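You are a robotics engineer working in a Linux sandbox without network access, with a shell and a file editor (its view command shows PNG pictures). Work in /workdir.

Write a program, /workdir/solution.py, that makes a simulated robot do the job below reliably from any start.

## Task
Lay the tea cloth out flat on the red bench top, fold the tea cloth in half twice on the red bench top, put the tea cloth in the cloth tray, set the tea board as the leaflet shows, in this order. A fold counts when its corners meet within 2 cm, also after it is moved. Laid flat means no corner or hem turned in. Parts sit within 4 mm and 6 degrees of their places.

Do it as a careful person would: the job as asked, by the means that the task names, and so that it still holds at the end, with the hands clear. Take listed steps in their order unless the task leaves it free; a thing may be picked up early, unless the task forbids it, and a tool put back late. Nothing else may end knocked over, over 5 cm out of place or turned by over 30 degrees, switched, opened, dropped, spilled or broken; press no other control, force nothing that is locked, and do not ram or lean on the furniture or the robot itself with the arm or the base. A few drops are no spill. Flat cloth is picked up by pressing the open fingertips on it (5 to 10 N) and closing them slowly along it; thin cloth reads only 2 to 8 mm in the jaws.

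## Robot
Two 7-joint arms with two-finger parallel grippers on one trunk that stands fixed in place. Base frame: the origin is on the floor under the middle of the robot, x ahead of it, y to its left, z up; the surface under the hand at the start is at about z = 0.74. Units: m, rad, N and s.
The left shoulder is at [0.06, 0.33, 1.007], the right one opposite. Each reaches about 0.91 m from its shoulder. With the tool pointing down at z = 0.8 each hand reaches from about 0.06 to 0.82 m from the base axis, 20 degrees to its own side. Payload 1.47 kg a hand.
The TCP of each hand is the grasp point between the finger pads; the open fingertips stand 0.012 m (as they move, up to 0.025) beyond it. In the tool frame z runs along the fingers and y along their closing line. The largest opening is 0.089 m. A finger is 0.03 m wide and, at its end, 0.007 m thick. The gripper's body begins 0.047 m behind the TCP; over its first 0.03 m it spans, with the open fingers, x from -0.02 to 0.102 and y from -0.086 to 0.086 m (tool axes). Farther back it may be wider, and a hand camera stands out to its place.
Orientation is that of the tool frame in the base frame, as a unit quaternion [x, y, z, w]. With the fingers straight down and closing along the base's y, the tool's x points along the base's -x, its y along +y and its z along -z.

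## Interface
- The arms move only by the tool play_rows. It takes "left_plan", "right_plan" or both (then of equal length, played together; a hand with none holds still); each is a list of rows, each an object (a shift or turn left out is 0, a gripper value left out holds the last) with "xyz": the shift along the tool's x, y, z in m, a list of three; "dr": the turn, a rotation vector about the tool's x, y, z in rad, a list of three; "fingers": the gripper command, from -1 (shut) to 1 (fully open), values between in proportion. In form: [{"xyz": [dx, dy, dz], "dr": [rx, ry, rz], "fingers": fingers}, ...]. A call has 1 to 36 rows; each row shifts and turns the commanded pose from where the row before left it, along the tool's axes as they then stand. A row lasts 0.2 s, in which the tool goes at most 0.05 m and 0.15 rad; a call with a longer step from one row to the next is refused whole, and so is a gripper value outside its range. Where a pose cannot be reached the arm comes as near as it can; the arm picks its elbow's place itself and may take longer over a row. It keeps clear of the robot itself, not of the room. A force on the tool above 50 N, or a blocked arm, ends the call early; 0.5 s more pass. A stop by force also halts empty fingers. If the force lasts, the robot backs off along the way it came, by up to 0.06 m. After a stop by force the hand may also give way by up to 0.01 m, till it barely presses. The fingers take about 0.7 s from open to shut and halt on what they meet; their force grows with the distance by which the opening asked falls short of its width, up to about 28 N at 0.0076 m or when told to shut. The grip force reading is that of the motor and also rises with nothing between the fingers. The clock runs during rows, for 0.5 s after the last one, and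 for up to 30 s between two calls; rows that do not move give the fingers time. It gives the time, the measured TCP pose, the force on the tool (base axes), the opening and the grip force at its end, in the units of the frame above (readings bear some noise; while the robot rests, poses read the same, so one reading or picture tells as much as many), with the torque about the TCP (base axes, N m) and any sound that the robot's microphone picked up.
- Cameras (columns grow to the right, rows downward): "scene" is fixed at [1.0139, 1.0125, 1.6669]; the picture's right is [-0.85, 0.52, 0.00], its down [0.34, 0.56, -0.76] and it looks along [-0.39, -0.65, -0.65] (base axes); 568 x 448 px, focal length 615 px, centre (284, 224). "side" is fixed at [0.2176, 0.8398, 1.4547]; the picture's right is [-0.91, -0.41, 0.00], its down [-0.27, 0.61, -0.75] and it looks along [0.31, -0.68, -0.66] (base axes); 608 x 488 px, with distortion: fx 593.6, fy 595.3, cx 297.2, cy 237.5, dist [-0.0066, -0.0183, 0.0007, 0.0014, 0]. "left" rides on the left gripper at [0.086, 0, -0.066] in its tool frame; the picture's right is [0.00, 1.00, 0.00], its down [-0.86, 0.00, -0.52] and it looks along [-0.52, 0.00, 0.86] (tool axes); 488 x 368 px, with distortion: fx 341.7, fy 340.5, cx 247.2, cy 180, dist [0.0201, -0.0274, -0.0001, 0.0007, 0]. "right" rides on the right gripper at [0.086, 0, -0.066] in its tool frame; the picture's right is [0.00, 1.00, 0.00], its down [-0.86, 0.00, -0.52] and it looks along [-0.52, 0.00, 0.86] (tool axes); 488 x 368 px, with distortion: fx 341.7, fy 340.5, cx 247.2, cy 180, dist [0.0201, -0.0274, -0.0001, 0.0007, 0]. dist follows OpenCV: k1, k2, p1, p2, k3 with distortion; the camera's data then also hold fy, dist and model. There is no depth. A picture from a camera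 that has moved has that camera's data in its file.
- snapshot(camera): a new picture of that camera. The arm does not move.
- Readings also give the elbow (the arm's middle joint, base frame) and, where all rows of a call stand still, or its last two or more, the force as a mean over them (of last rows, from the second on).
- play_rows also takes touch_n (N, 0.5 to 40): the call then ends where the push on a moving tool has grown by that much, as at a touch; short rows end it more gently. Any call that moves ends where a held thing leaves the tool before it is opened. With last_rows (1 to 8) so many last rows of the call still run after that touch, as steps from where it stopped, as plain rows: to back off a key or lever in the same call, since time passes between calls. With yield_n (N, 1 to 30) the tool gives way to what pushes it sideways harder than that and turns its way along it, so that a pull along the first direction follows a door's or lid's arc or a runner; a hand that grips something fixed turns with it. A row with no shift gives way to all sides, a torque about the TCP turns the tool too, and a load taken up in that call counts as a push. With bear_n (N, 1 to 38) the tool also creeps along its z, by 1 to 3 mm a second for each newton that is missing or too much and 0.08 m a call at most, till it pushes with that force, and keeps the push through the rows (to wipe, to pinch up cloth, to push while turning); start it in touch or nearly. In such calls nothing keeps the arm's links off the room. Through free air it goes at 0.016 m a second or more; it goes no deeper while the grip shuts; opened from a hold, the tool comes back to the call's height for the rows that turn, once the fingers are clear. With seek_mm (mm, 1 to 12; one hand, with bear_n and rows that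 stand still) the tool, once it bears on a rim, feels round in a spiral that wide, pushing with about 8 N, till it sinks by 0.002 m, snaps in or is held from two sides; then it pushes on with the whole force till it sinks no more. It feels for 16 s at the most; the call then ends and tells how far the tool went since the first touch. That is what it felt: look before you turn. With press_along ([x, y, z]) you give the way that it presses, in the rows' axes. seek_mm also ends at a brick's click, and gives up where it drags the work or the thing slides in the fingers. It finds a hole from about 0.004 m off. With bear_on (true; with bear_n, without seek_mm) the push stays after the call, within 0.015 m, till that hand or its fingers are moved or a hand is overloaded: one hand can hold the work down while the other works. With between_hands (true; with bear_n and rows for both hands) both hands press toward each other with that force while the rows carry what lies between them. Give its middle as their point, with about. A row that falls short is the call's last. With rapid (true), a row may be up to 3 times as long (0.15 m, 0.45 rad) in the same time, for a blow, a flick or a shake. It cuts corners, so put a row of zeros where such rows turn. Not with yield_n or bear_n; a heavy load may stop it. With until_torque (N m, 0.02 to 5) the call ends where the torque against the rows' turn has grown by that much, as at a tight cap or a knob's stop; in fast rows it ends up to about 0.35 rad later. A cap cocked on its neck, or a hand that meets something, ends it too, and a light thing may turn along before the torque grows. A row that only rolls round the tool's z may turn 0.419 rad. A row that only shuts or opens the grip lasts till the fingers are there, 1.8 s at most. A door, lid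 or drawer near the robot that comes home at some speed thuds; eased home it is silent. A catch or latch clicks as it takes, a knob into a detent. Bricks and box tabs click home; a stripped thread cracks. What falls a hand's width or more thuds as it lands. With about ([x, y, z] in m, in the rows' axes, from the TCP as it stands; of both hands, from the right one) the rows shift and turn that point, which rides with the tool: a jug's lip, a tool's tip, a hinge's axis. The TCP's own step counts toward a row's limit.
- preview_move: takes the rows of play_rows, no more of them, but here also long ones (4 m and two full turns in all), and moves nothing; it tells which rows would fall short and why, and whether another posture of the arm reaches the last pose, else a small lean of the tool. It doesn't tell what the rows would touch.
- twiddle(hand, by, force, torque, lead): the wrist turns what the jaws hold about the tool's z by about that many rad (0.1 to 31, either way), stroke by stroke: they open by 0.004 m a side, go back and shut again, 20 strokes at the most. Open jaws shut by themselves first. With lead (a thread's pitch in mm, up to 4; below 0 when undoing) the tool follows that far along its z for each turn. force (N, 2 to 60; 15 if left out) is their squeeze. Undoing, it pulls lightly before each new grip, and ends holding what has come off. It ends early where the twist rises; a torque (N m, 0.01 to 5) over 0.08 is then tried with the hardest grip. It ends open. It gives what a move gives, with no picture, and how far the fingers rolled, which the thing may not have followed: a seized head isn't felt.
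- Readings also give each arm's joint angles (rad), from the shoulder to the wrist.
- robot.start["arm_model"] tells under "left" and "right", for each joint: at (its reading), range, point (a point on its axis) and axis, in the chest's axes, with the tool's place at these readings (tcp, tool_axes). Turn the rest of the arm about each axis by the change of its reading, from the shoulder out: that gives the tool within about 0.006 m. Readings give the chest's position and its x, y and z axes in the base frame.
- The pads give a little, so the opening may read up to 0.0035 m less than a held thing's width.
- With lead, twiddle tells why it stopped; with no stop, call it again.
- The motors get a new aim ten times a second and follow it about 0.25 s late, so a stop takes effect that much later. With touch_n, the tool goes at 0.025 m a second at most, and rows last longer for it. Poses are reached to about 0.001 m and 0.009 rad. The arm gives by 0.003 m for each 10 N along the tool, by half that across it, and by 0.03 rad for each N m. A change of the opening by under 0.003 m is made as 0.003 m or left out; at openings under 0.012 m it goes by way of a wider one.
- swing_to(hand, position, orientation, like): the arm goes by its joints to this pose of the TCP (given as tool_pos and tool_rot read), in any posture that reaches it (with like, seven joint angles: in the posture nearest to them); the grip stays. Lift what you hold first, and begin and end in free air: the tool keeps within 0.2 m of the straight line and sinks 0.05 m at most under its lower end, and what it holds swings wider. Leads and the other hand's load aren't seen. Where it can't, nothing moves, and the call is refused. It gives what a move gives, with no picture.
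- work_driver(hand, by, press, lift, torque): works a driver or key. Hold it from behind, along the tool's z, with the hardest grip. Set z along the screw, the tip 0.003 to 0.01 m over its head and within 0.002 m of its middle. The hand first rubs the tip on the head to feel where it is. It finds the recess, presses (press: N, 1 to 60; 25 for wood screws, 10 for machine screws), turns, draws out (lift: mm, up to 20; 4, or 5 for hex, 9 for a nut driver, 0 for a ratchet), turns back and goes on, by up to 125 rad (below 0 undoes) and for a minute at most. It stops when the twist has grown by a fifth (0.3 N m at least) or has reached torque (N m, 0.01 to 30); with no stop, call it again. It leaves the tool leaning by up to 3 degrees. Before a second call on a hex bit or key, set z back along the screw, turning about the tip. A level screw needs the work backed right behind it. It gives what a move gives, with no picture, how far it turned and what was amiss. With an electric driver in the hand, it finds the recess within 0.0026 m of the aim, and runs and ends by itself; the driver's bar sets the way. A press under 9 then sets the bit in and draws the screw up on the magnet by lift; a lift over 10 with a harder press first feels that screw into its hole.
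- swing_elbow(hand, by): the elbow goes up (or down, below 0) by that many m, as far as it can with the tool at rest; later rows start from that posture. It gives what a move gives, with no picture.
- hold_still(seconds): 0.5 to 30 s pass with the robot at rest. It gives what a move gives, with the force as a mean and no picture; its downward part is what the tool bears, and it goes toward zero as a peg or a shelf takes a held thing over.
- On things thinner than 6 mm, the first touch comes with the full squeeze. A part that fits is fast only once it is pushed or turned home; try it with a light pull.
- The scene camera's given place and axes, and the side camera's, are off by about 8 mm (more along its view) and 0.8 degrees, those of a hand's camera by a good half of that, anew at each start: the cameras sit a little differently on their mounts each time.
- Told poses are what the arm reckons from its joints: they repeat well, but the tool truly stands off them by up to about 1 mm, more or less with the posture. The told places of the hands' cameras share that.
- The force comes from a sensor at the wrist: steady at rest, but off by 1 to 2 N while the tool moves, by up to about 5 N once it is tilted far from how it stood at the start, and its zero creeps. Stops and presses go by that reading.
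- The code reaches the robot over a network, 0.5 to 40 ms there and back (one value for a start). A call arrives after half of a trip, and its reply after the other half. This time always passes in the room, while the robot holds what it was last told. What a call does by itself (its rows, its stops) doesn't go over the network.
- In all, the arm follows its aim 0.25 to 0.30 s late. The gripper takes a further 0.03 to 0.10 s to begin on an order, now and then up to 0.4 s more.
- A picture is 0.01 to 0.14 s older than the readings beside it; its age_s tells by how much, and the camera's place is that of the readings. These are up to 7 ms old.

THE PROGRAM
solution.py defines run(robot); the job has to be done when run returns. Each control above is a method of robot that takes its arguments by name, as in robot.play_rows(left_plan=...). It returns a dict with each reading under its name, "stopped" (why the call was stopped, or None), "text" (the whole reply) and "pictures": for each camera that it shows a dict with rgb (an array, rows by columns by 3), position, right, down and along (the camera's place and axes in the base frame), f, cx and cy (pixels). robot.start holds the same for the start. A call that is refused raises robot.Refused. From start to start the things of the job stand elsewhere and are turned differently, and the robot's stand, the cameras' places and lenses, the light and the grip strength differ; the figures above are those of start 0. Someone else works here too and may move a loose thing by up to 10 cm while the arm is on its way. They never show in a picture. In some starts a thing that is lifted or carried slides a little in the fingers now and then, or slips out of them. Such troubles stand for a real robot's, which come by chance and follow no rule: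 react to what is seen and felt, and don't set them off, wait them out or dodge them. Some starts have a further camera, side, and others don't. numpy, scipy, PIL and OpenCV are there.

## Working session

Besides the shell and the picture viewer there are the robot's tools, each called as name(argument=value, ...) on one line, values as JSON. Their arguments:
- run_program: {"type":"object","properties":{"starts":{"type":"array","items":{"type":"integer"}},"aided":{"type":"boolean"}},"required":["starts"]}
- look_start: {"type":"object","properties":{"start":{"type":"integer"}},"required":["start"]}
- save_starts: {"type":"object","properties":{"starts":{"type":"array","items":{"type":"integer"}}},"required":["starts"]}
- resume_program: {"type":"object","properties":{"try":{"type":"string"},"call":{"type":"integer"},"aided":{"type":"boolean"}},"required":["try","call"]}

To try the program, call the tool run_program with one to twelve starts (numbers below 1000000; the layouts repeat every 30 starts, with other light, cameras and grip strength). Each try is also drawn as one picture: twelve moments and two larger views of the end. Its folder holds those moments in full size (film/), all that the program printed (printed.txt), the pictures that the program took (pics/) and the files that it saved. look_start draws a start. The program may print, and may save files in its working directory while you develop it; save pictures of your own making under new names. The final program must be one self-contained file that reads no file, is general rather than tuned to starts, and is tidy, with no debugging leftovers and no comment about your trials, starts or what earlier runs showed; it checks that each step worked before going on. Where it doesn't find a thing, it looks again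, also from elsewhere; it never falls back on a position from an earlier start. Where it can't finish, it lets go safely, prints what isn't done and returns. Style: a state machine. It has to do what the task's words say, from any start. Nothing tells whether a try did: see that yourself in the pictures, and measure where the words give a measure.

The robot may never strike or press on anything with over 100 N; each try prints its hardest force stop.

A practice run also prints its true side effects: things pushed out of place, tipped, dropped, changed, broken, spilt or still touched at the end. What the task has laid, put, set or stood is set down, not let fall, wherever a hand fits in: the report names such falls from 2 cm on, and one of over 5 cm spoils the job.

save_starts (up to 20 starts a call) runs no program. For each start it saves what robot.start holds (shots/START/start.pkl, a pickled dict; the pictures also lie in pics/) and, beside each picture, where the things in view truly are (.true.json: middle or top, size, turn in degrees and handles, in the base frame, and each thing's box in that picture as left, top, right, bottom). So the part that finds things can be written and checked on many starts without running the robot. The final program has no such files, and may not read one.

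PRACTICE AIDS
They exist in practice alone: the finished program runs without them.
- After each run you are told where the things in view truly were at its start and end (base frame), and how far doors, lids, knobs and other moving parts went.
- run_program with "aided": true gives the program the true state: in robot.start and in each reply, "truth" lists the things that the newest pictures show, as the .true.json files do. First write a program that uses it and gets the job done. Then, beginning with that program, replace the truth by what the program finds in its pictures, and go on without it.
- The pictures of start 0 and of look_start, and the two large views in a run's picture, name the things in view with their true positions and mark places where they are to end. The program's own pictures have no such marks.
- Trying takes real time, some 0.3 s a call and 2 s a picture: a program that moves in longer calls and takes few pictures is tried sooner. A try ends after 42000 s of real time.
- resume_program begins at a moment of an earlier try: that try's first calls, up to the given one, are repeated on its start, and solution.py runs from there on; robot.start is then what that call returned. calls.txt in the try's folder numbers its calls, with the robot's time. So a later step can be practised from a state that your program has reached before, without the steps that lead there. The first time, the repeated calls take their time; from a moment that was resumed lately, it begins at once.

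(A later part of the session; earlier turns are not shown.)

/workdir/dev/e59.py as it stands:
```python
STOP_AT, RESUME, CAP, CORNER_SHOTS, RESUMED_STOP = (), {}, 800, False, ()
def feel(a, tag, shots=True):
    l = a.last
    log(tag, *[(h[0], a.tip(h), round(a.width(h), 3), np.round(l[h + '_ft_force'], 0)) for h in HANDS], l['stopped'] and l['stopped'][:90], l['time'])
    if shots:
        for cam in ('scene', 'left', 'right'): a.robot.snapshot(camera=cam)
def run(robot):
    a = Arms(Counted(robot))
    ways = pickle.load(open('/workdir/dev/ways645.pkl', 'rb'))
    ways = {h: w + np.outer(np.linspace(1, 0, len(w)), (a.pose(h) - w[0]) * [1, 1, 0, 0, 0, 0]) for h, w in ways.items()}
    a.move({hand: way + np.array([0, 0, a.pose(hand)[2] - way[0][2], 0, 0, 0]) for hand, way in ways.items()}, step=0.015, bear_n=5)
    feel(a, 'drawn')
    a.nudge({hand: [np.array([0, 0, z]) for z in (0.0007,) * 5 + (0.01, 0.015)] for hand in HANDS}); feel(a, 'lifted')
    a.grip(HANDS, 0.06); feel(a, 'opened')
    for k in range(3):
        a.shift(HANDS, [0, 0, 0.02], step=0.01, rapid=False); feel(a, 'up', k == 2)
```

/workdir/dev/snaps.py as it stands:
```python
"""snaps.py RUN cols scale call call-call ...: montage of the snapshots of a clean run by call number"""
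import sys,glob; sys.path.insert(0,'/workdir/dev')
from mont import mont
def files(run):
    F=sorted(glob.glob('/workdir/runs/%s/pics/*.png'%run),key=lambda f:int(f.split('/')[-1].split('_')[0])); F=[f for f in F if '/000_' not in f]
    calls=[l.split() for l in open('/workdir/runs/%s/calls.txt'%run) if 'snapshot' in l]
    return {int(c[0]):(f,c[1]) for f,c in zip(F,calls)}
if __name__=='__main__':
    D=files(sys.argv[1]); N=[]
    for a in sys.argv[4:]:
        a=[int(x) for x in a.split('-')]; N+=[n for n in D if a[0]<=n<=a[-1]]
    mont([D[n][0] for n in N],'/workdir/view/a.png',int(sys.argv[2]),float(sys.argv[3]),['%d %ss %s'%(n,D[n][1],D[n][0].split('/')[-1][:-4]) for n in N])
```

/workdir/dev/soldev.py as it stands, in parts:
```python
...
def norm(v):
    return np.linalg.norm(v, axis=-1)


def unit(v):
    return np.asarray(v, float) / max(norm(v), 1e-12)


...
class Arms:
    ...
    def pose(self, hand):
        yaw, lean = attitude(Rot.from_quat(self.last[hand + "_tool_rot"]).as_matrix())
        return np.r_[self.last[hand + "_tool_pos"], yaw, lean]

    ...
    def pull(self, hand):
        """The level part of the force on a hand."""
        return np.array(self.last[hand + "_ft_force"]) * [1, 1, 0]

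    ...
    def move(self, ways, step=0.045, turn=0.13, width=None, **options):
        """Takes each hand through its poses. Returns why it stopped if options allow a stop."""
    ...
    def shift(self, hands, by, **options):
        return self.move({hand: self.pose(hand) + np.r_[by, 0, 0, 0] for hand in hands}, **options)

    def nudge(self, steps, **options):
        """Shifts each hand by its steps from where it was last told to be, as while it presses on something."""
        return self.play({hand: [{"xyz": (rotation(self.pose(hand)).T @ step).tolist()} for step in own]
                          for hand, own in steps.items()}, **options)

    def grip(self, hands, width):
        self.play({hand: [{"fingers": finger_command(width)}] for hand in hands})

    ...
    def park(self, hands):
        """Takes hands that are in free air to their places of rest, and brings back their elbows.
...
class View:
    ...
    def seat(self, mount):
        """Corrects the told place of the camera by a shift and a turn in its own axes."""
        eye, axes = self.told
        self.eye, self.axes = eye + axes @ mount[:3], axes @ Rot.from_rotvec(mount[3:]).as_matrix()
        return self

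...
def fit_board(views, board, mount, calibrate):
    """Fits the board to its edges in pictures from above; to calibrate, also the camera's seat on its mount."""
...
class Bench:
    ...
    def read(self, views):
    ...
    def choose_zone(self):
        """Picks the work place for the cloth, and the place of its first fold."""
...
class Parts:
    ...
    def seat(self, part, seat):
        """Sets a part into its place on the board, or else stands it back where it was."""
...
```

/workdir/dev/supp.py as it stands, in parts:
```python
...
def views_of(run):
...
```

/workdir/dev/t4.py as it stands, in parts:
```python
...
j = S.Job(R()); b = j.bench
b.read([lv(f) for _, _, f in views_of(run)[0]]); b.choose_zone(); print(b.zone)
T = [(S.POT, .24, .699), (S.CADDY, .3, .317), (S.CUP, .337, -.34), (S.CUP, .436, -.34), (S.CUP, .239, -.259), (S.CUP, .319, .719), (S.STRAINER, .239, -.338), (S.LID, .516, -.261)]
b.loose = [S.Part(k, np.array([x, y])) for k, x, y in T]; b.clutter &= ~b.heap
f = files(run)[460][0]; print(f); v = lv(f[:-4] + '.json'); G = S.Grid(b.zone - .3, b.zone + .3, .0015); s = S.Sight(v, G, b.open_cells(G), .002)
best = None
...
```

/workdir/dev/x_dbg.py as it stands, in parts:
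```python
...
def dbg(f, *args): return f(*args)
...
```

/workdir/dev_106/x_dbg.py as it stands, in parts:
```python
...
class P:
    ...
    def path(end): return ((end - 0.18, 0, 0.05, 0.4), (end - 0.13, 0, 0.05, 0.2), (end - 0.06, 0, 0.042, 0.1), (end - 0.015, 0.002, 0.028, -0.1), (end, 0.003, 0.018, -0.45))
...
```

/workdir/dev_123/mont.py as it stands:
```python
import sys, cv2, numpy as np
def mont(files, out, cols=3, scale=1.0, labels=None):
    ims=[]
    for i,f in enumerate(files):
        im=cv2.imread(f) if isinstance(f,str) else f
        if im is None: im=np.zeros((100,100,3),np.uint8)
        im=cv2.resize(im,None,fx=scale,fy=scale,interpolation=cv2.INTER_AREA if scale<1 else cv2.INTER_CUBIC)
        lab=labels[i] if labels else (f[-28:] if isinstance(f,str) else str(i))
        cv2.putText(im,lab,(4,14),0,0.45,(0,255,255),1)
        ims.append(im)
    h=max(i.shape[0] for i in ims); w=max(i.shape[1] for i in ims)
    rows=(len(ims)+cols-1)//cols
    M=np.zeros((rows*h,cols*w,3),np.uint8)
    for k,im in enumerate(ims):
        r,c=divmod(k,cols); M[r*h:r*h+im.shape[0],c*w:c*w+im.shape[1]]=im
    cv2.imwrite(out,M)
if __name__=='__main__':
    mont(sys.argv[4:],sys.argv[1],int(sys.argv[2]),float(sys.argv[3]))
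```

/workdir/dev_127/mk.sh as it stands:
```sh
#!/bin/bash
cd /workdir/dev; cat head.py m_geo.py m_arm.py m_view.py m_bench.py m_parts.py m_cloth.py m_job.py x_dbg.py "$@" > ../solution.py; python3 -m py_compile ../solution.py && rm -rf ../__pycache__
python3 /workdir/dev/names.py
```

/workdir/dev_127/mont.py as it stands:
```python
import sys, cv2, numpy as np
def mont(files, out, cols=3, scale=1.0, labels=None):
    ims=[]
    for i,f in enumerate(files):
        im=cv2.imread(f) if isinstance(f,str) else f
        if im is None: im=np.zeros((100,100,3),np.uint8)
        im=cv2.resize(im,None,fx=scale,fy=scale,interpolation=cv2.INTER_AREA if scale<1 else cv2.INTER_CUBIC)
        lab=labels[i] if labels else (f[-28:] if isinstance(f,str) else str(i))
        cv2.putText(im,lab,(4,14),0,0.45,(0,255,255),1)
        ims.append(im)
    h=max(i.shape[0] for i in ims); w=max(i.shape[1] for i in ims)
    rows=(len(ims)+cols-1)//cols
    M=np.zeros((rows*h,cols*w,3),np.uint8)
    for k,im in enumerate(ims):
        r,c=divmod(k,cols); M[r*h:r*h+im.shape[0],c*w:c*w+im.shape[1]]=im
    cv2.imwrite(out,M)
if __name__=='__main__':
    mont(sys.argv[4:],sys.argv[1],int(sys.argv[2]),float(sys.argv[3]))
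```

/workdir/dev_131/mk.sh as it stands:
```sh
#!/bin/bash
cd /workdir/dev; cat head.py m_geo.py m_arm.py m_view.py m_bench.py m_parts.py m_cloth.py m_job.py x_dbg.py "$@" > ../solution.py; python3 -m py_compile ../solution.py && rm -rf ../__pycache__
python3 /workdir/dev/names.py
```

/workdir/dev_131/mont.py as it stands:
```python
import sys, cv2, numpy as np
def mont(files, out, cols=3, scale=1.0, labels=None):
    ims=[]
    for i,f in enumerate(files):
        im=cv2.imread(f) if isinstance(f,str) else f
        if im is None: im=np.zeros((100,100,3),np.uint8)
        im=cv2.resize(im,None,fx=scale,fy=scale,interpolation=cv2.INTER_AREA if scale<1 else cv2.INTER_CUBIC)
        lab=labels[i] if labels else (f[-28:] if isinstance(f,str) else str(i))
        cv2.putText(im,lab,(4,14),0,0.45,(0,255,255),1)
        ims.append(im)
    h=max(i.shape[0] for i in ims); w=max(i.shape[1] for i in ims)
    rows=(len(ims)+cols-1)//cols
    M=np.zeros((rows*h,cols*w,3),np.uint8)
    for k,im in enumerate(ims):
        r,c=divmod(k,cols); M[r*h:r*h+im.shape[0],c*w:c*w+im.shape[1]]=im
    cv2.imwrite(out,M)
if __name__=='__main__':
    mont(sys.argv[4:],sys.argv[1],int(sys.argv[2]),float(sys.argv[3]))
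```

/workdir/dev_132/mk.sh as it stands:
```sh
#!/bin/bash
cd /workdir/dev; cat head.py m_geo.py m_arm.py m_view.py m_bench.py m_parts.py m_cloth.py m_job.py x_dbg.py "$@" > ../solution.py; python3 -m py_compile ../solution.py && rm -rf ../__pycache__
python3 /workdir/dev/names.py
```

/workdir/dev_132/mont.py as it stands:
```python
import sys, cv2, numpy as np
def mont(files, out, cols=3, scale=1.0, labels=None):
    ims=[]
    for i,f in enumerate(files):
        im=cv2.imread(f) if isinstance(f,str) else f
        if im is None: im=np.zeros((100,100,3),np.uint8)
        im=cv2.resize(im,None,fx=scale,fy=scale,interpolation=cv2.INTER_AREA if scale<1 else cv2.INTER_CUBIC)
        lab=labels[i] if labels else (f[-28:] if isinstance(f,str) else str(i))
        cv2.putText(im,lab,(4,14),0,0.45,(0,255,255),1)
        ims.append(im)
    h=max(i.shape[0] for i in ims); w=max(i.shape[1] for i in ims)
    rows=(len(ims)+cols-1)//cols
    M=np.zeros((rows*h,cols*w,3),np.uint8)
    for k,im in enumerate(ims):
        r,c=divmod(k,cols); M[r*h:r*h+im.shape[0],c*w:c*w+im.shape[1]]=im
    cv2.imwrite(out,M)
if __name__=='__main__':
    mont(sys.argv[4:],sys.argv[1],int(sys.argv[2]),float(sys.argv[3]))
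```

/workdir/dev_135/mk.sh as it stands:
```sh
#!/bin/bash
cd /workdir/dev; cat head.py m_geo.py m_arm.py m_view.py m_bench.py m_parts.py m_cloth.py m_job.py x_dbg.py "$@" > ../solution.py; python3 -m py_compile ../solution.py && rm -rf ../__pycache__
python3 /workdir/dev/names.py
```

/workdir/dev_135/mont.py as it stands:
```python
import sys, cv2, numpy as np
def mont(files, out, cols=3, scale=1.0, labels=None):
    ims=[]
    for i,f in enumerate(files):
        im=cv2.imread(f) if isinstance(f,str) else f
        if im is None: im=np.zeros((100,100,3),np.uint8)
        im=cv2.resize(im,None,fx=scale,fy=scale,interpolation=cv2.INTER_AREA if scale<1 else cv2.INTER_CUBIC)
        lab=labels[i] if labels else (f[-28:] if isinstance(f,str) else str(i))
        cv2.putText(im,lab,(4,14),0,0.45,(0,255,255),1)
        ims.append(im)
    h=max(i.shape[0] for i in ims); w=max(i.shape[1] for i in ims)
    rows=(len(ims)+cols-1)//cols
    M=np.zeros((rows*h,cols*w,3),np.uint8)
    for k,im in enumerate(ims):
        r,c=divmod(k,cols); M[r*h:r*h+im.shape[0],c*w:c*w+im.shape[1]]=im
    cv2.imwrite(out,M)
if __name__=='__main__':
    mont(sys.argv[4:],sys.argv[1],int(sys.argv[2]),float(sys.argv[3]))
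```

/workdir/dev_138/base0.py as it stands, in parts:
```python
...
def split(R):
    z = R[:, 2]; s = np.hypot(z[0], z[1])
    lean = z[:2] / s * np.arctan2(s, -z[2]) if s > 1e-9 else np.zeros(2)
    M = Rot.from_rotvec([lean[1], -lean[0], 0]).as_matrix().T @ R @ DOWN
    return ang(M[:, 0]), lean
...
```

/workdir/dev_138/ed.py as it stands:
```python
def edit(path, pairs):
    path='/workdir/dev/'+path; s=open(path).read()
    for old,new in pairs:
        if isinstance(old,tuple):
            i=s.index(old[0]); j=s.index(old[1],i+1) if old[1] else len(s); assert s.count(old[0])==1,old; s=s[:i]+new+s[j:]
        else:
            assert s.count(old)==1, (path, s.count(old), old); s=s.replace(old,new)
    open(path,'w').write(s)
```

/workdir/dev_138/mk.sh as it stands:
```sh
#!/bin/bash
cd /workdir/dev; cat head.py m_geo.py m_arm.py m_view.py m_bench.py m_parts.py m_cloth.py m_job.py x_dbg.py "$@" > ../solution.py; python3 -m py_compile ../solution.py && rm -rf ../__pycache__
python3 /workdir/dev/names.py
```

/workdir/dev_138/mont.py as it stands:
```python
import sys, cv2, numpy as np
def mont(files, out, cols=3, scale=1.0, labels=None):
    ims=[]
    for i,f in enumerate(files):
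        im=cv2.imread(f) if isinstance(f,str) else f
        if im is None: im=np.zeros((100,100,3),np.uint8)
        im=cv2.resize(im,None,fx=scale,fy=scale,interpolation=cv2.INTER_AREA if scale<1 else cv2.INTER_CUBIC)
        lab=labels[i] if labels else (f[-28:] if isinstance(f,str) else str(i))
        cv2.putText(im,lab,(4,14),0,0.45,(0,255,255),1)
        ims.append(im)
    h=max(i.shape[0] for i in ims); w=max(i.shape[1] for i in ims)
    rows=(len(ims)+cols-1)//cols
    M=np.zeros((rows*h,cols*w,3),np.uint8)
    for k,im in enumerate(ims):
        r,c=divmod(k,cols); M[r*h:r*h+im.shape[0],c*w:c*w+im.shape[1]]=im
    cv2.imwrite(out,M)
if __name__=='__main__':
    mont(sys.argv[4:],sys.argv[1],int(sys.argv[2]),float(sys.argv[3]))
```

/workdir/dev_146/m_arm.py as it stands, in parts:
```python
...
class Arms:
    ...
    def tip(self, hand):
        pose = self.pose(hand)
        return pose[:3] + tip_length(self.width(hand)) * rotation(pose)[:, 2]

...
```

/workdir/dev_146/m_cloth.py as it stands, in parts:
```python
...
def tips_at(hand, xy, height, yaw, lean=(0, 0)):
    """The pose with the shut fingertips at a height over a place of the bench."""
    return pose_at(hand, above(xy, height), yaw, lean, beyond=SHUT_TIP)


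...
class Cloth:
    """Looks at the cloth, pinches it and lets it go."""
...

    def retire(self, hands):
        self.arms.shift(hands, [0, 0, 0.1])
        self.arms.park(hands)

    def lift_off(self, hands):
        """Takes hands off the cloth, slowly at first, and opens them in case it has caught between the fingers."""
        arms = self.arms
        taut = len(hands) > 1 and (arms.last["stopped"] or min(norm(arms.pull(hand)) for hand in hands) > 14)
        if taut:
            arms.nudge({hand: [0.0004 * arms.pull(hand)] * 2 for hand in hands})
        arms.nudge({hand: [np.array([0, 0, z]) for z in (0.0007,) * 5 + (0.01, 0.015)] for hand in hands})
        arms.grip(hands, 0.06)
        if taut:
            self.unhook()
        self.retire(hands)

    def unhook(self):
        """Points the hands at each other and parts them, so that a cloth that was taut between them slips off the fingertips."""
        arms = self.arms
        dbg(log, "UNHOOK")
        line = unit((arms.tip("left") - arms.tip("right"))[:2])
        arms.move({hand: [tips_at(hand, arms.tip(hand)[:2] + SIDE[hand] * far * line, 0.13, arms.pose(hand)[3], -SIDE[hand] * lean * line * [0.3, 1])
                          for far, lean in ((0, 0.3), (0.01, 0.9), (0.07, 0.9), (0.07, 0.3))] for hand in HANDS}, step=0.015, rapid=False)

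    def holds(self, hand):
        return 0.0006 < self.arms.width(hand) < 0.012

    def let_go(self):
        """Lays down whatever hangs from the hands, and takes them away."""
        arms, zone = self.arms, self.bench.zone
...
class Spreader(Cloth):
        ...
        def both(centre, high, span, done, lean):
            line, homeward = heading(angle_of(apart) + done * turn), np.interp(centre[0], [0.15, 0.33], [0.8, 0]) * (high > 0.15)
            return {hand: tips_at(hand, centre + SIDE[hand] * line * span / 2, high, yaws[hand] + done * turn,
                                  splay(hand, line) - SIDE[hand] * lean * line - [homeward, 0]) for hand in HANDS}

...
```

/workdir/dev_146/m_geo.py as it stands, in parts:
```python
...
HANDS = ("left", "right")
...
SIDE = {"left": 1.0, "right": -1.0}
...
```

View /workdir/view/a.png

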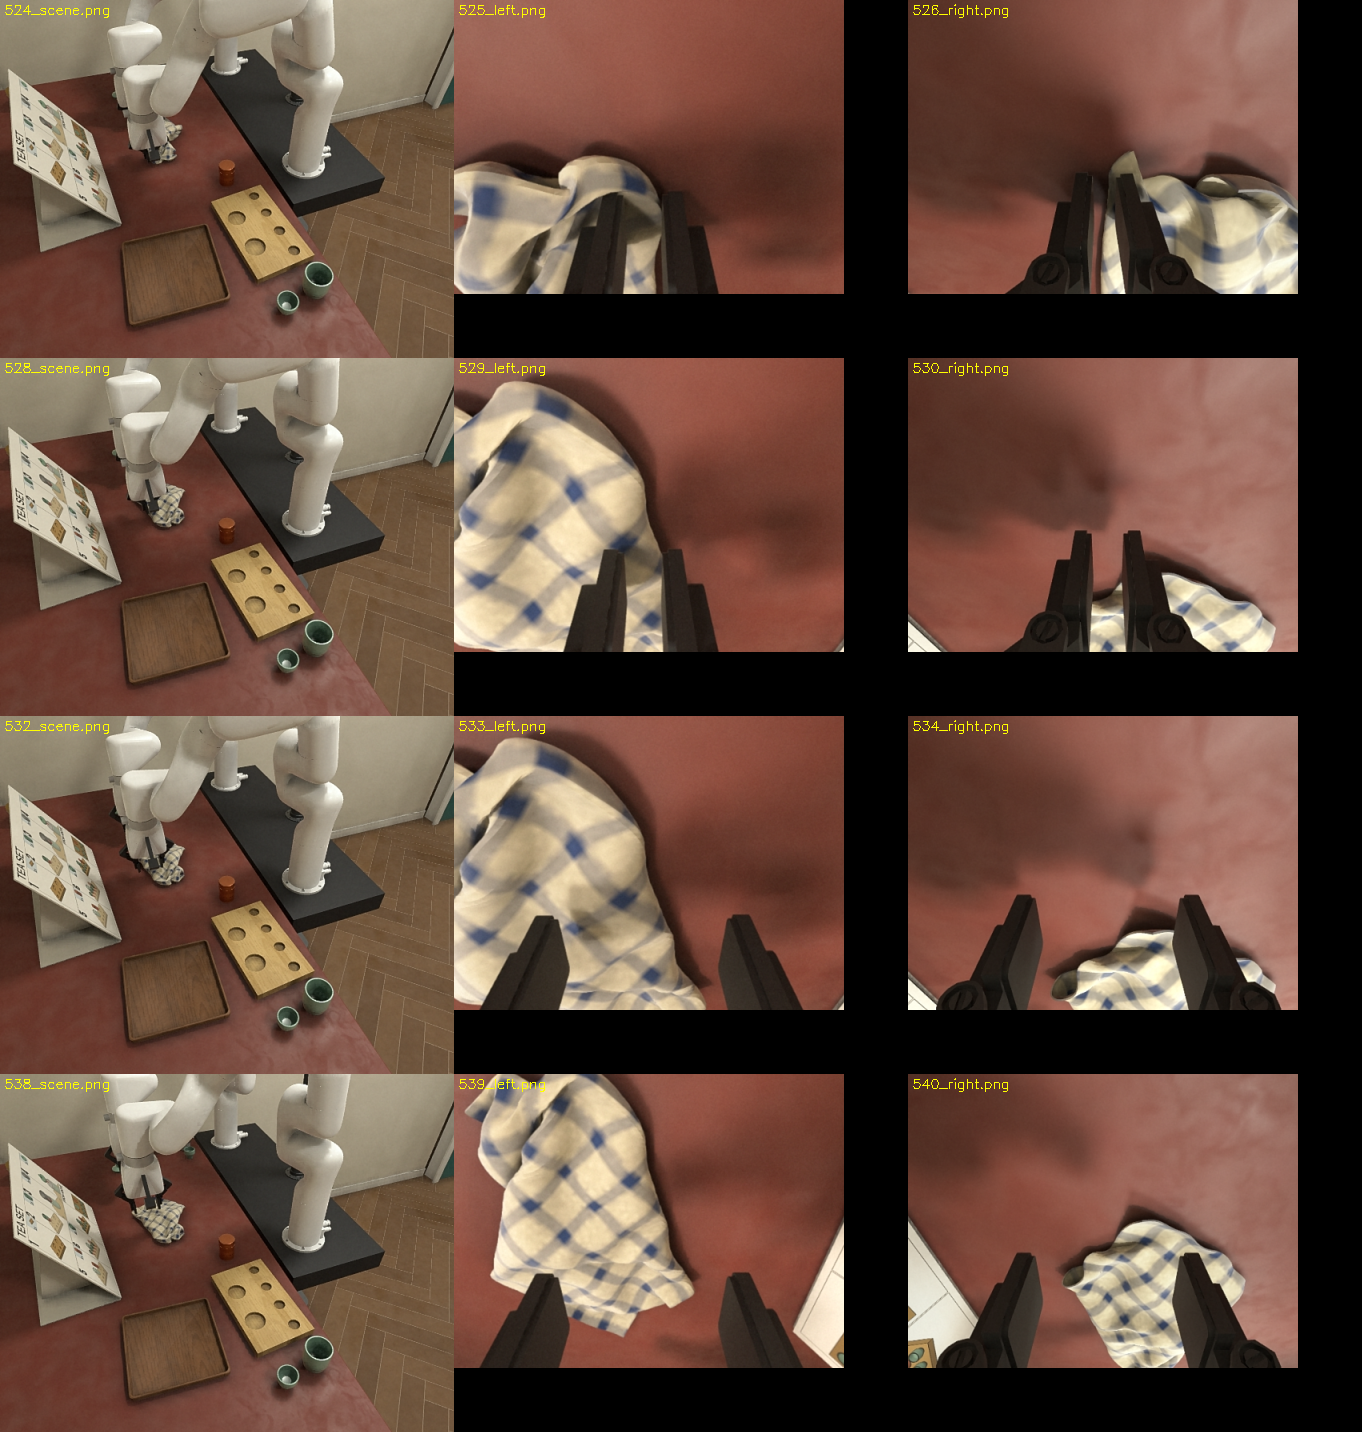

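```bash
cd /workdir/dev; python3 - <<'EOF'
s = open('t4.py').read()
s = s.replace("b.choose_zone(); print(b.zone)", """D = files(run); n0 = len(views_of(run)[0]); cal = [lv(D[n][0][:-4] + '.json') for n in sorted(D)[n0:n0 + 6]]
b.board, mount = S.fit_board(cal, b.board, np.zeros(6), True); print(mount); b.choose_zone(); print(b.zone)""").replace("v = lv(f[:-4] + '.json');", "v = lv(f[:-4] + '.json').seat(mount);")
open('t4.py', 'w').write(s)
EOF
python3 t4.py
```

```text
clock 21:05:03
[ 0.003 -0.003  0.014 -0.005  0.005  0.002]
[0.39  0.035]
/workdir/runs/146_start645/pics/514_left.png
left 55.09 0.268 [ 0.47   0.082  0.766  2.051 -0.207  0.246] [ 0.408  0.202  0.766 -2.59   0.207 -0.246]
right 0.24 0.003 [ 0.408  0.201  0.766 -1.09   0.084 -0.31 ] [ 0.47   0.082  0.766  2.051 -0.084  0.31 ]
left 58.83 0.272 [ 0.433  0.033  0.766  1.96  -0.192  0.317] [ 0.388  0.144  0.766 -2.681  0.192 -0.317]
right 1.19 0.122 [ 0.387  0.144  0.766 -1.181  0.086 -0.361] [ 0.433  0.033  0.766  1.96  -0.086  0.361]
left 44.66 0.326 [ 0.433  0.033  0.767  0.507 -0.173  0.222] [ 0.359  0.193  0.767 -2.634  0.173 -0.222]
right 1.37 0.112 [ 0.359  0.193  0.767 -1.634  0.058 -0.275] [ 0.433  0.033  0.767  2.007 -0.058  0.275]
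left 39.18 0.299 [ 0.361  0.066  0.766  0.093 -0.011  0.342] [ 0.358  0.192  0.766 -3.049  0.011 -0.342]
right 1.16 0.16 [ 0.358  0.192  0.766 -2.049  0.004 -0.342] [ 0.361  0.066  0.766  1.593 -0.004  0.342]
{'left': array([[ 0.408,  0.201,  0.766, -1.09 ,  0.084, -0.31 ],
       [ 0.42 ,  0.19 ,  0.766, -1.17 ,  0.069, -0.312],
       [ 0.432,  0.179,  0.766, -1.25 ,  0.05 , -0.3  ],
       [ 0.444,  0.168,  0.767, -1.331,  0.018, -0.222],
       [ 0.456,  0.157,  0.767, -1.411,  0.007, -0.194],
       [ 0.468,  0.146,  0.767, -1.491,  0.001, -0.166],
       [ 0.48 ,  0.135,  0.767, -1.571,  0.   , -0.139]]), 'right': array([[ 0.47 ,  0.082,  0.766,  2.051, -0.084,  0.31 ],
       [ 0.472,  0.066,  0.766,  1.971, -0.069,  0.312],
       [ 0.481,  0.03 ,  0.766,  1.891, -0.05 ,  0.3  ],
       [ 0.49 , -0.02 ,  0.767,  1.811, -0.018,  0.222],
       [ 0.488, -0.043,  0.767,  1.731, -0.007,  0.194],
       [ 0.485, -0.064,  0.767,  1.651, -0.001,  0.166],
       [ 0.48 , -0.085,  0.767,  1.571,  0.   ,  0.139]])}
```

```bash
cd /workdir/dev; sed -i '/ways = {h: w + np.outer/d' e59.py; ./mk.sh e59.py
```

```text
(no output)
```

resume_program(try="146_start645", call=466, aided=true)

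```text
start 645: the program ran to its end; ended at 1044 s after 18 calls; force stops 0; side effects: tc cloth is still touched; picture: runs/154_start645/film.png
truly, at the start (base frame, m): tea cloth middle [0.482, 0.211, 0.76], its own corners [[0.463, 0.308, 0.743], [0.443, 0.218, 0.741], [0.44, 0.113, 0.741], [0.557, 0.185, 0.741]], 19% lying open; red bench top top [0.575, 0.23, 0.74], turned -90.0 degrees; tray top [0.516, 0.551, 0.745], turned -94.0 degrees; tea board middle [0.288, 0.514, 0.751], turned -85.0 degrees; brewing pot middle [0.24, 0.064, 0.771], turned -74.0 degrees; leaf caddy middle [0.359, -0.163, 0.772], turned 44.0 degrees; tasting cup middle [0.189, 0.148, 0.759], turned -170.0 degrees; tasting cup middle [0.319, 0.001, 0.759], turned -114.0 degrees; tasting cup middle [0.448, -0.217, 0.759], turned -163.0 degrees; tasting cup middle [0.52, 0.097, 0.759], turned 98.0 degrees; tea strainer middle [0.223, -0.05, 0.762], turned 58.0 degrees; pot lid middle [0.441, -0.048, 0.755], turned 89.0 degrees; leaflet middle [0.716, 0.172, 0.873], turned -85.0 degrees; cloth tray middle [0.516, 0.551, 0.749], turned -94.0 degrees
truly, at the end (base frame, m): tea cloth middle [0.428, 0.049, 0.787], its own corners [[0.44, -0.01, 0.79], [0.422, -0.103, 0.746], [0.383, 0.008, 0.741], [0.422, 0.143, 0.747]], 24% lying open; red bench top top [0.575, 0.23, 0.74], turned -90.0 degrees; tray top [0.516, 0.551, 0.745], turned -94.0 degrees; tea board middle [0.288, 0.514, 0.751], turned -85.0 degrees; brewing pot middle [0.24, 0.699, 0.771], turned 45.0 degrees; leaf caddy middle [0.3, 0.317, 0.772], turned 84.0 degrees; tasting cup middle [0.337, -0.34, 0.759], turned 112.0 degrees; tasting cup middle [0.436, -0.34, 0.759], turned -168.0 degrees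; tasting cup middle [0.239, -0.259, 0.759], turned 178.0 degrees; tasting cup middle [0.319, 0.719, 0.759], turned -145.0 degrees; tea strainer middle [0.239, -0.338, 0.762], turned 51.0 degrees; pot lid middle [0.516, -0.261, 0.755], turned 61.0 degrees; leaflet middle [0.716, 0.172, 0.873], turned -85.0 degrees; lid middle [0.845, -0.31, 0.805], turned -90.0 degrees; cloth tray middle [0.516, 0.551, 0.749], turned -94.0 degrees; wafer tin middle [0.845, -0.31, 0.775], turned -90.0 degrees
```

```bash
cd /workdir; cp solution_146.py solution.py; d=$(ls -d runs/*_start645 | tail -1); cat $d/log.txt $d/printed.txt
```

```text
clock 21:05:29
drawn ('l' array([.48  .128 .745]) .014 array([ . -5.  1.])) ('r' array([ .482 -.07   .743]) .014 array([ .  9. 11.])) None 1036.1
lifted ('l' array([.479 .127 .773]) .014 array([ . -6. -.])) ('r' array([ .478 -.074  .763]) .014 array([. 5. 1.])) None 1038.1
opened ('l' array([.478 .125 .776]) .06 array([-. -4. -.])) ('r' array([ .477 -.071  .767]) .059 array([. 3. 1.])) None 1040.2
up ('l' array([.48  .127 .797]) .06 array([ . -7. -1.])) ('r' array([ .479 -.075  .788]) .059 array([-.  6.  1.])) None 1041.4
up ('l' array([.48  .128 .817]) .06 array([ . -7. -1.])) ('r' array([ .478 -.075  .808]) .059 array([-.  6.  1.])) None 1042.6
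up ('l' array([.48  .128 .837]) .06 array([ . -7. -1.])) ('r' array([ .478 -.075  .828]) .059 array([. 6. 1.])) None 1043.7
```

```bash
cd /workdir; d=$(ls -d runs/*_start645 | tail -1); python3 - <<EOF
import sys, glob; sys.path.insert(0, 'dev')
from mont import mont
F = [f for f in sorted(glob.glob('$d/pics/5*.png')) if 'scene' not in f]; mont(F, 'view/a.png', 4, 0.7, [f.split('/')[-1] for f in F])
EOF
```

```text
(no output)
```

View /workdir/view/a.png

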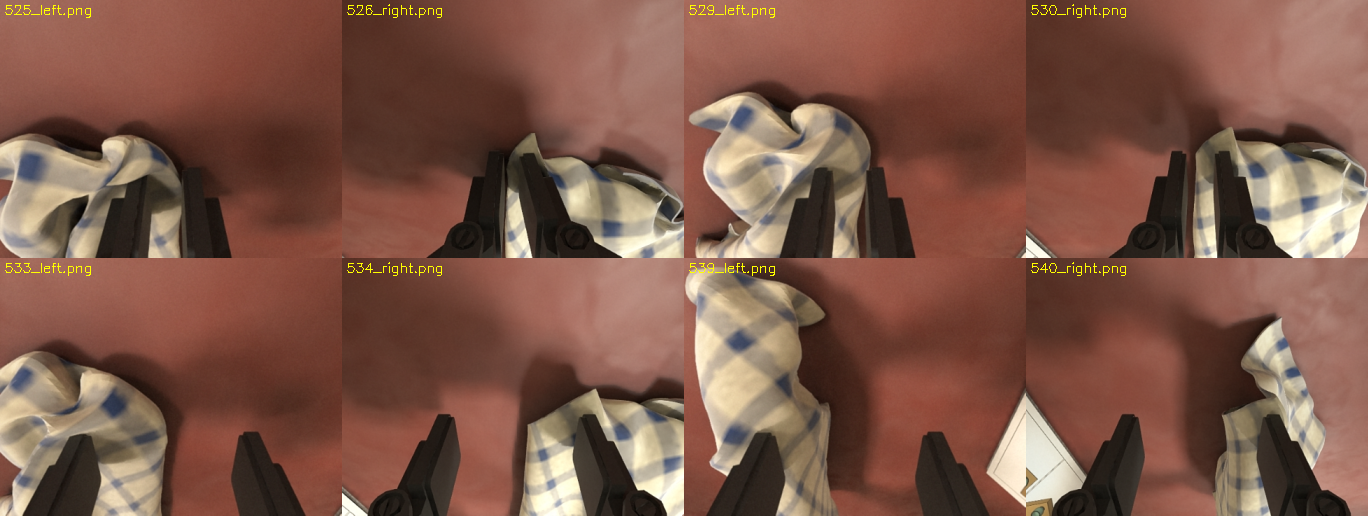

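```bash
cd /workdir/dev; cat > /tmp/ed1.py <<'EOF'
from ed import edit
edit('m_cloth.py', [
(('    def retire(self, hands):', '    def holds(self, hand):'), '''    def retire(self, hands):
        self.arms.shift(hands, [0, 0, 0.1])
        if len(hands) > 1:
            self.unhook()
        self.arms.park(hands)

    def lift_off(self, hands):
        """Takes hands off the cloth, slowly at first, and opens them in case it has caught between the fingers."""
        arms = self.arms
        if len(hands) > 1 and (arms.last["stopped"] or min(norm(arms.pull(hand)) for hand in hands) > 14):
            arms.nudge({hand: [0.0004 * arms.pull(hand)] * 2 for hand in hands})
        arms.nudge({hand: [np.array([0, 0, z]) for z in (0.0007,) * 5 + (0.01, 0.015)] for hand in hands})
        arms.grip(hands, 0.06)
        self.retire(hands)

    def unhook(self):
        """Parts the hands gently to feel whether the cloth has caught on both. If so, they point at each other and
        part again, so that it slips off the fingertips."""
        arms = self.arms
        for _ in range(3):
            if not arms.nudge({hand: [np.array([0, SIDE[hand] * 0.005, 0])] * 10 for hand in HANDS}, touch_n=4):
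                return
            dbg(log, "UNHOOK", arms.pull("left"), arms.pull("right"))
            line = unit((arms.tip("left") - arms.tip("right"))[:2])
            arms.move({hand: [tips_at(hand, arms.tip(hand)[:2] + SIDE[hand] * far * line, 0.13, arms.pose(hand)[3], -SIDE[hand] * lean * line * [0.3, 1])
                              for far, lean in ((-0.01, 0.3), (0, 0.9), (0.05, 0.9), (0.05, 0.3))] for hand in HANDS}, step=0.01, touch_n=25)
            dbg(log, "  unhooked", arms.pull("left"), arms.pull("right"), arms.last["stopped"])

'''),
])
EOF
PYTHONPATH=$PYTHONPATH:. python3 /tmp/ed1.py; grep -n "def holds" -B3 -A3 m_cloth.py; python3 - <<'EOF'
s = open('/workdir/dev/e59.py').read()
s = s[:s.index("    feel(a, 'drawn')")] + '''    feel(a, 'drawn', False)
    c = Cloth(a, None); a.park = lambda hands: feel(a, 'end')
    c.lift_off(HANDS)
'''
open('/workdir/dev/e59.py', 'w').write(s)
EOF
./mk.sh e59.py
```

```text
332-                              for far, lean in ((-0.01, 0.3), (0, 0.9), (0.05, 0.9), (0.05, 0.3))] for hand in HANDS}, step=0.01, touch_n=25)
333-            dbg(log, "  unhooked", arms.pull("left"), arms.pull("right"), arms.last["stopped"])
334-
335:    def holds(self, hand):
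336-        return 0.0006 < self.arms.width(hand) < 0.012
337-
338-    def let_go(self):
```

resume_program(try="146_start645", call=466, aided=true)

```text
start 645: the program ran to its end; ended at 1050 s after 10 calls; force stops 0; side effects: none; picture: runs/155_start645/film.png
truly, at the start (base frame, m): tea cloth middle [0.482, 0.211, 0.76], its own corners [[0.463, 0.308, 0.743], [0.443, 0.218, 0.741], [0.44, 0.113, 0.741], [0.557, 0.185, 0.741]], 19% lying open; red bench top top [0.575, 0.23, 0.74], turned -90.0 degrees; tray top [0.516, 0.551, 0.745], turned -94.0 degrees; tea board middle [0.288, 0.514, 0.751], turned -85.0 degrees; brewing pot middle [0.24, 0.064, 0.771], turned -74.0 degrees; leaf caddy middle [0.359, -0.163, 0.772], turned 44.0 degrees; tasting cup middle [0.189, 0.148, 0.759], turned -170.0 degrees; tasting cup middle [0.319, 0.001, 0.759], turned -114.0 degrees; tasting cup middle [0.448, -0.217, 0.759], turned -163.0 degrees; tasting cup middle [0.52, 0.097, 0.759], turned 98.0 degrees; tea strainer middle [0.223, -0.05, 0.762], turned 58.0 degrees; pot lid middle [0.441, -0.048, 0.755], turned 89.0 degrees; leaflet middle [0.716, 0.172, 0.873], turned -85.0 degrees; cloth tray middle [0.516, 0.551, 0.749], turned -94.0 degrees
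truly, at the end (base frame, m): tea cloth middle [0.423, -0.011, 0.753], its own corners [[0.446, 0.037, 0.755], [0.422, -0.114, 0.742], [0.461, -0.001, 0.742], [0.457, 0.1, 0.751]], 33% lying open; red bench top top [0.575, 0.23, 0.74], turned -90.0 degrees; tray top [0.516, 0.551, 0.745], turned -94.0 degrees; tea board middle [0.288, 0.514, 0.751], turned -85.0 degrees; brewing pot middle [0.24, 0.699, 0.771], turned 45.0 degrees; leaf caddy middle [0.3, 0.317, 0.772], turned 84.0 degrees; tasting cup middle [0.337, -0.34, 0.759], turned 112.0 degrees; tasting cup middle [0.436, -0.34, 0.759], turned -168.0 degrees; tasting cup middle [0.239, -0.259, 0.759], turned 178.0 degrees; tasting cup middle [0.319, 0.719, 0.759], turned -145.0 degrees; tea strainer middle [0.239, -0.338, 0.762], turned 51.0 degrees; pot lid middle [0.516, -0.261, 0.755], turned 61.0 degrees; leaflet middle [0.716, 0.172, 0.873], turned -85.0 degrees; cloth tray middle [0.516, 0.551, 0.749], turned -94.0 degrees; lid middle [0.845, -0.31, 0.805], turned -90.0 degrees; wafer tin middle [0.845, -0.31, 0.775], turned -90.0 degrees
```

```bash
cd /workdir; cp solution_146.py solution.py; d=$(ls -d runs/*_start645 | tail -1); cat $d/log.txt $d/printed.txt
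```

```text
clock 21:08:37
drawn ('l' array([.48  .128 .745]) .014 array([ . -5.  1.])) ('r' array([ .482 -.07   .743]) .014 array([ .  9. 11.])) None 1036.1
UNHOOK [-.1 -6.8 -. ] [.  5.7 . ]
  unhooked [ .3 -1.5  . ] [.  .2 . ] None
end ('l' array([.48  .231 .873]) .06 array([ . -2.  .])) ('r' array([ .48  -.179  .873]) .06 array([-.  .  1.])) None 1049.9
```

```bash
cd /workdir/dev; cat trayl.py; cat notch.py | head -50; cat ver.py | head -40
```

```text
"""trayl.py RUNPREFIX: last tray look of each clean run, with the measures"""
import sys,json,glob; sys.path.insert(0,'/workdir/dev')
from ld import *
from snaps import files
def view(f):
    p=json.load(open(f)); p['rgb']=cv2.imread(f[:-4]+'png')[...,::-1].copy(); return S.View(p,.089)
def last_looks(run):
    out=[]
    for n,(f,t) in files(run).items():
        f=f[:-3]+'json'
        if 'left' not in f: continue
        p=json.load(open(f)); e,a=np.array(p['position']),np.array(p['along']); d=(.74-e[2])/a[2]; at=(e+d*a)[:2]+[.06*d,0]
        if min(abs(d-.35),abs(d-.3))<.003 and abs(p['right'][1])>.97: out.append((n,f,at))
    return out
if __name__=='__main__':
  ims=[]
  for d in sorted(sum([glob.glob('/workdir/runs/%s*'%a) for a in sys.argv[1:]],[])):
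    run=d.split('/')[-1]
    for n,f,at in last_looks(run)[::-1]:
        v=view(f); G=S.Grid(at-.3,at+.3,.0015)
        try: s=S.Sight(v,G,S.norm(G.points()-at)<.15,.013)
        except Exception as e: continue
        if not s.is_stack(): continue
        ways=s.middles-np.roll(s.middles,2,0)
        print(run,n,np.round(1000*s.sides),'dent %.1f'%(1000*s.dent()),'gaps',[(round(S.angle_of(w),1),round(1000*s.corner_gap(S.angle_of(w)),1)) for w in ways],'diag',np.round(1000*S.norm(s.quad[:2]-s.quad[2:])))
        G=S.Grid(s.centre-.11,s.centre+.11,.22/380); im=v.plan(G,.753)[0][::-1,::-1,::-1][:380,:380].copy(); cv2.putText(im,run,(2,12),0,.42,(0,255,255),1); ims.append(im); break
  cols=4; ims+=[0*ims[0]]*(-len(ims)%cols)
  cv2.imwrite('/workdir/view/a.png',np.vstack([np.hstack(ims[i:i+cols]) for i in range(0,len(ims),cols)]))
import sys,re; sys.path.insert(0,'/workdir/dev')
from ld import *
def stacks(pres):
  for pre in pres:
    for d in sorted(glob.glob('/workdir/runs/%s_*'%pre)):
      run=d.split('/')[-1]; st=states(run)
      if not st: continue
      last=None
      for l in open(d+'/log.txt'):
        if l.startswith('>'): last=l.split()[1]; t=l.split()[5]
        m=re.match(r'\s+o(\d+) sides',l)
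        if m and last in('fold','judge_tray') and os.path.exists(d+'/sight%02d.pkl'%int(m[1])):
            D,low,tr=pickle.load(open(d+'/sight%02d.pkl'%int(m[1]),'rb'))
            if not tr: continue
            C=np.array(tr[0]['own_corners'])
            if S.norm(C-C[0]).max()>.08: continue
            j=load(d+'/state%.1f.pkl'%float(t))[0]
            v=S.View.__new__(S.View); v.__dict__.update(D); G=S.Grid(low,low+.6,.0015)
            s=S.Sight(v,G,j.bench.tray.distance(G.points())<.04,.013) if last=='judge_tray' else S.Sight(v,G,j.bench.open_cells(G),.008)
            yield run,int(m[1]),last,v,G,s,C,(j.bench.track[1][-1] if last=='judge_tray' else 0)
if __name__=='__main__':
  out=[]
  for run,k,last,v,G,s,C,b in stacks(sys.argv[1:]):
    true=1000*S.norm(C[:,None]-C).max(); n=1000*s.corner_gap(b)
    if n>15 or true>17:
        print(run,k,last,'true %.0f notch %.0f ptp %.0f dent %.0f'%(true,n,1000*np.ptp(s.sides),1000*s.dent()))
        g=S.Grid(s.centre-.12,s.centre+.12,.0007); lev=.013 if last=='judge_tray' else .008; im=v.plan(g,.74+lev)[0][...,::-1].copy()
        for p in s.edge: im[tuple(((p-g.low)/g.cell).round().astype(int).clip(0,340))]=(0,255,0)
        cv2.putText(im,'%s.%s %d/%d'%(run[:3],run[-3:],true,n),(5,15),0,.5,(0,255,255),1); out.append(im[:342,:342])
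  out+=[0*out[0]]*(-len(out)%5); cv2.imwrite('/workdir/view/a.png',np.vstack([np.hstack(out[i:i+5]) for i in range(0,len(out),5)]))
import numpy as np, itertools, sys
def check(name, corners, board, turn, pot, caddy, cups, strainer, lid):
    c=np.array(corners); gap=max(np.linalg.norm(a-b) for a,b in itertools.combinations(c,2))
    best=None
    for t in (turn, turn+180):
        a=np.radians(t); R=np.array([[np.cos(a),-np.sin(a)],[np.sin(a),np.cos(a)]])
        at=lambda p: np.array(board)+R@p
        e=[np.linalg.norm(at([-.048,.038])-p) for p in (pot,strainer,lid)]+[np.linalg.norm(at([.048,.038])-caddy)]
        e+=[min(np.linalg.norm(at([x,-.038])-p) for p in cups) for x in (-.096,-.032,.032,.096)]
        if best is None or max(e)<max(best): best=e
    print(name,'corners %.1f mm'%(1000*gap),'parts',np.round(1000*np.array(best),1))
```

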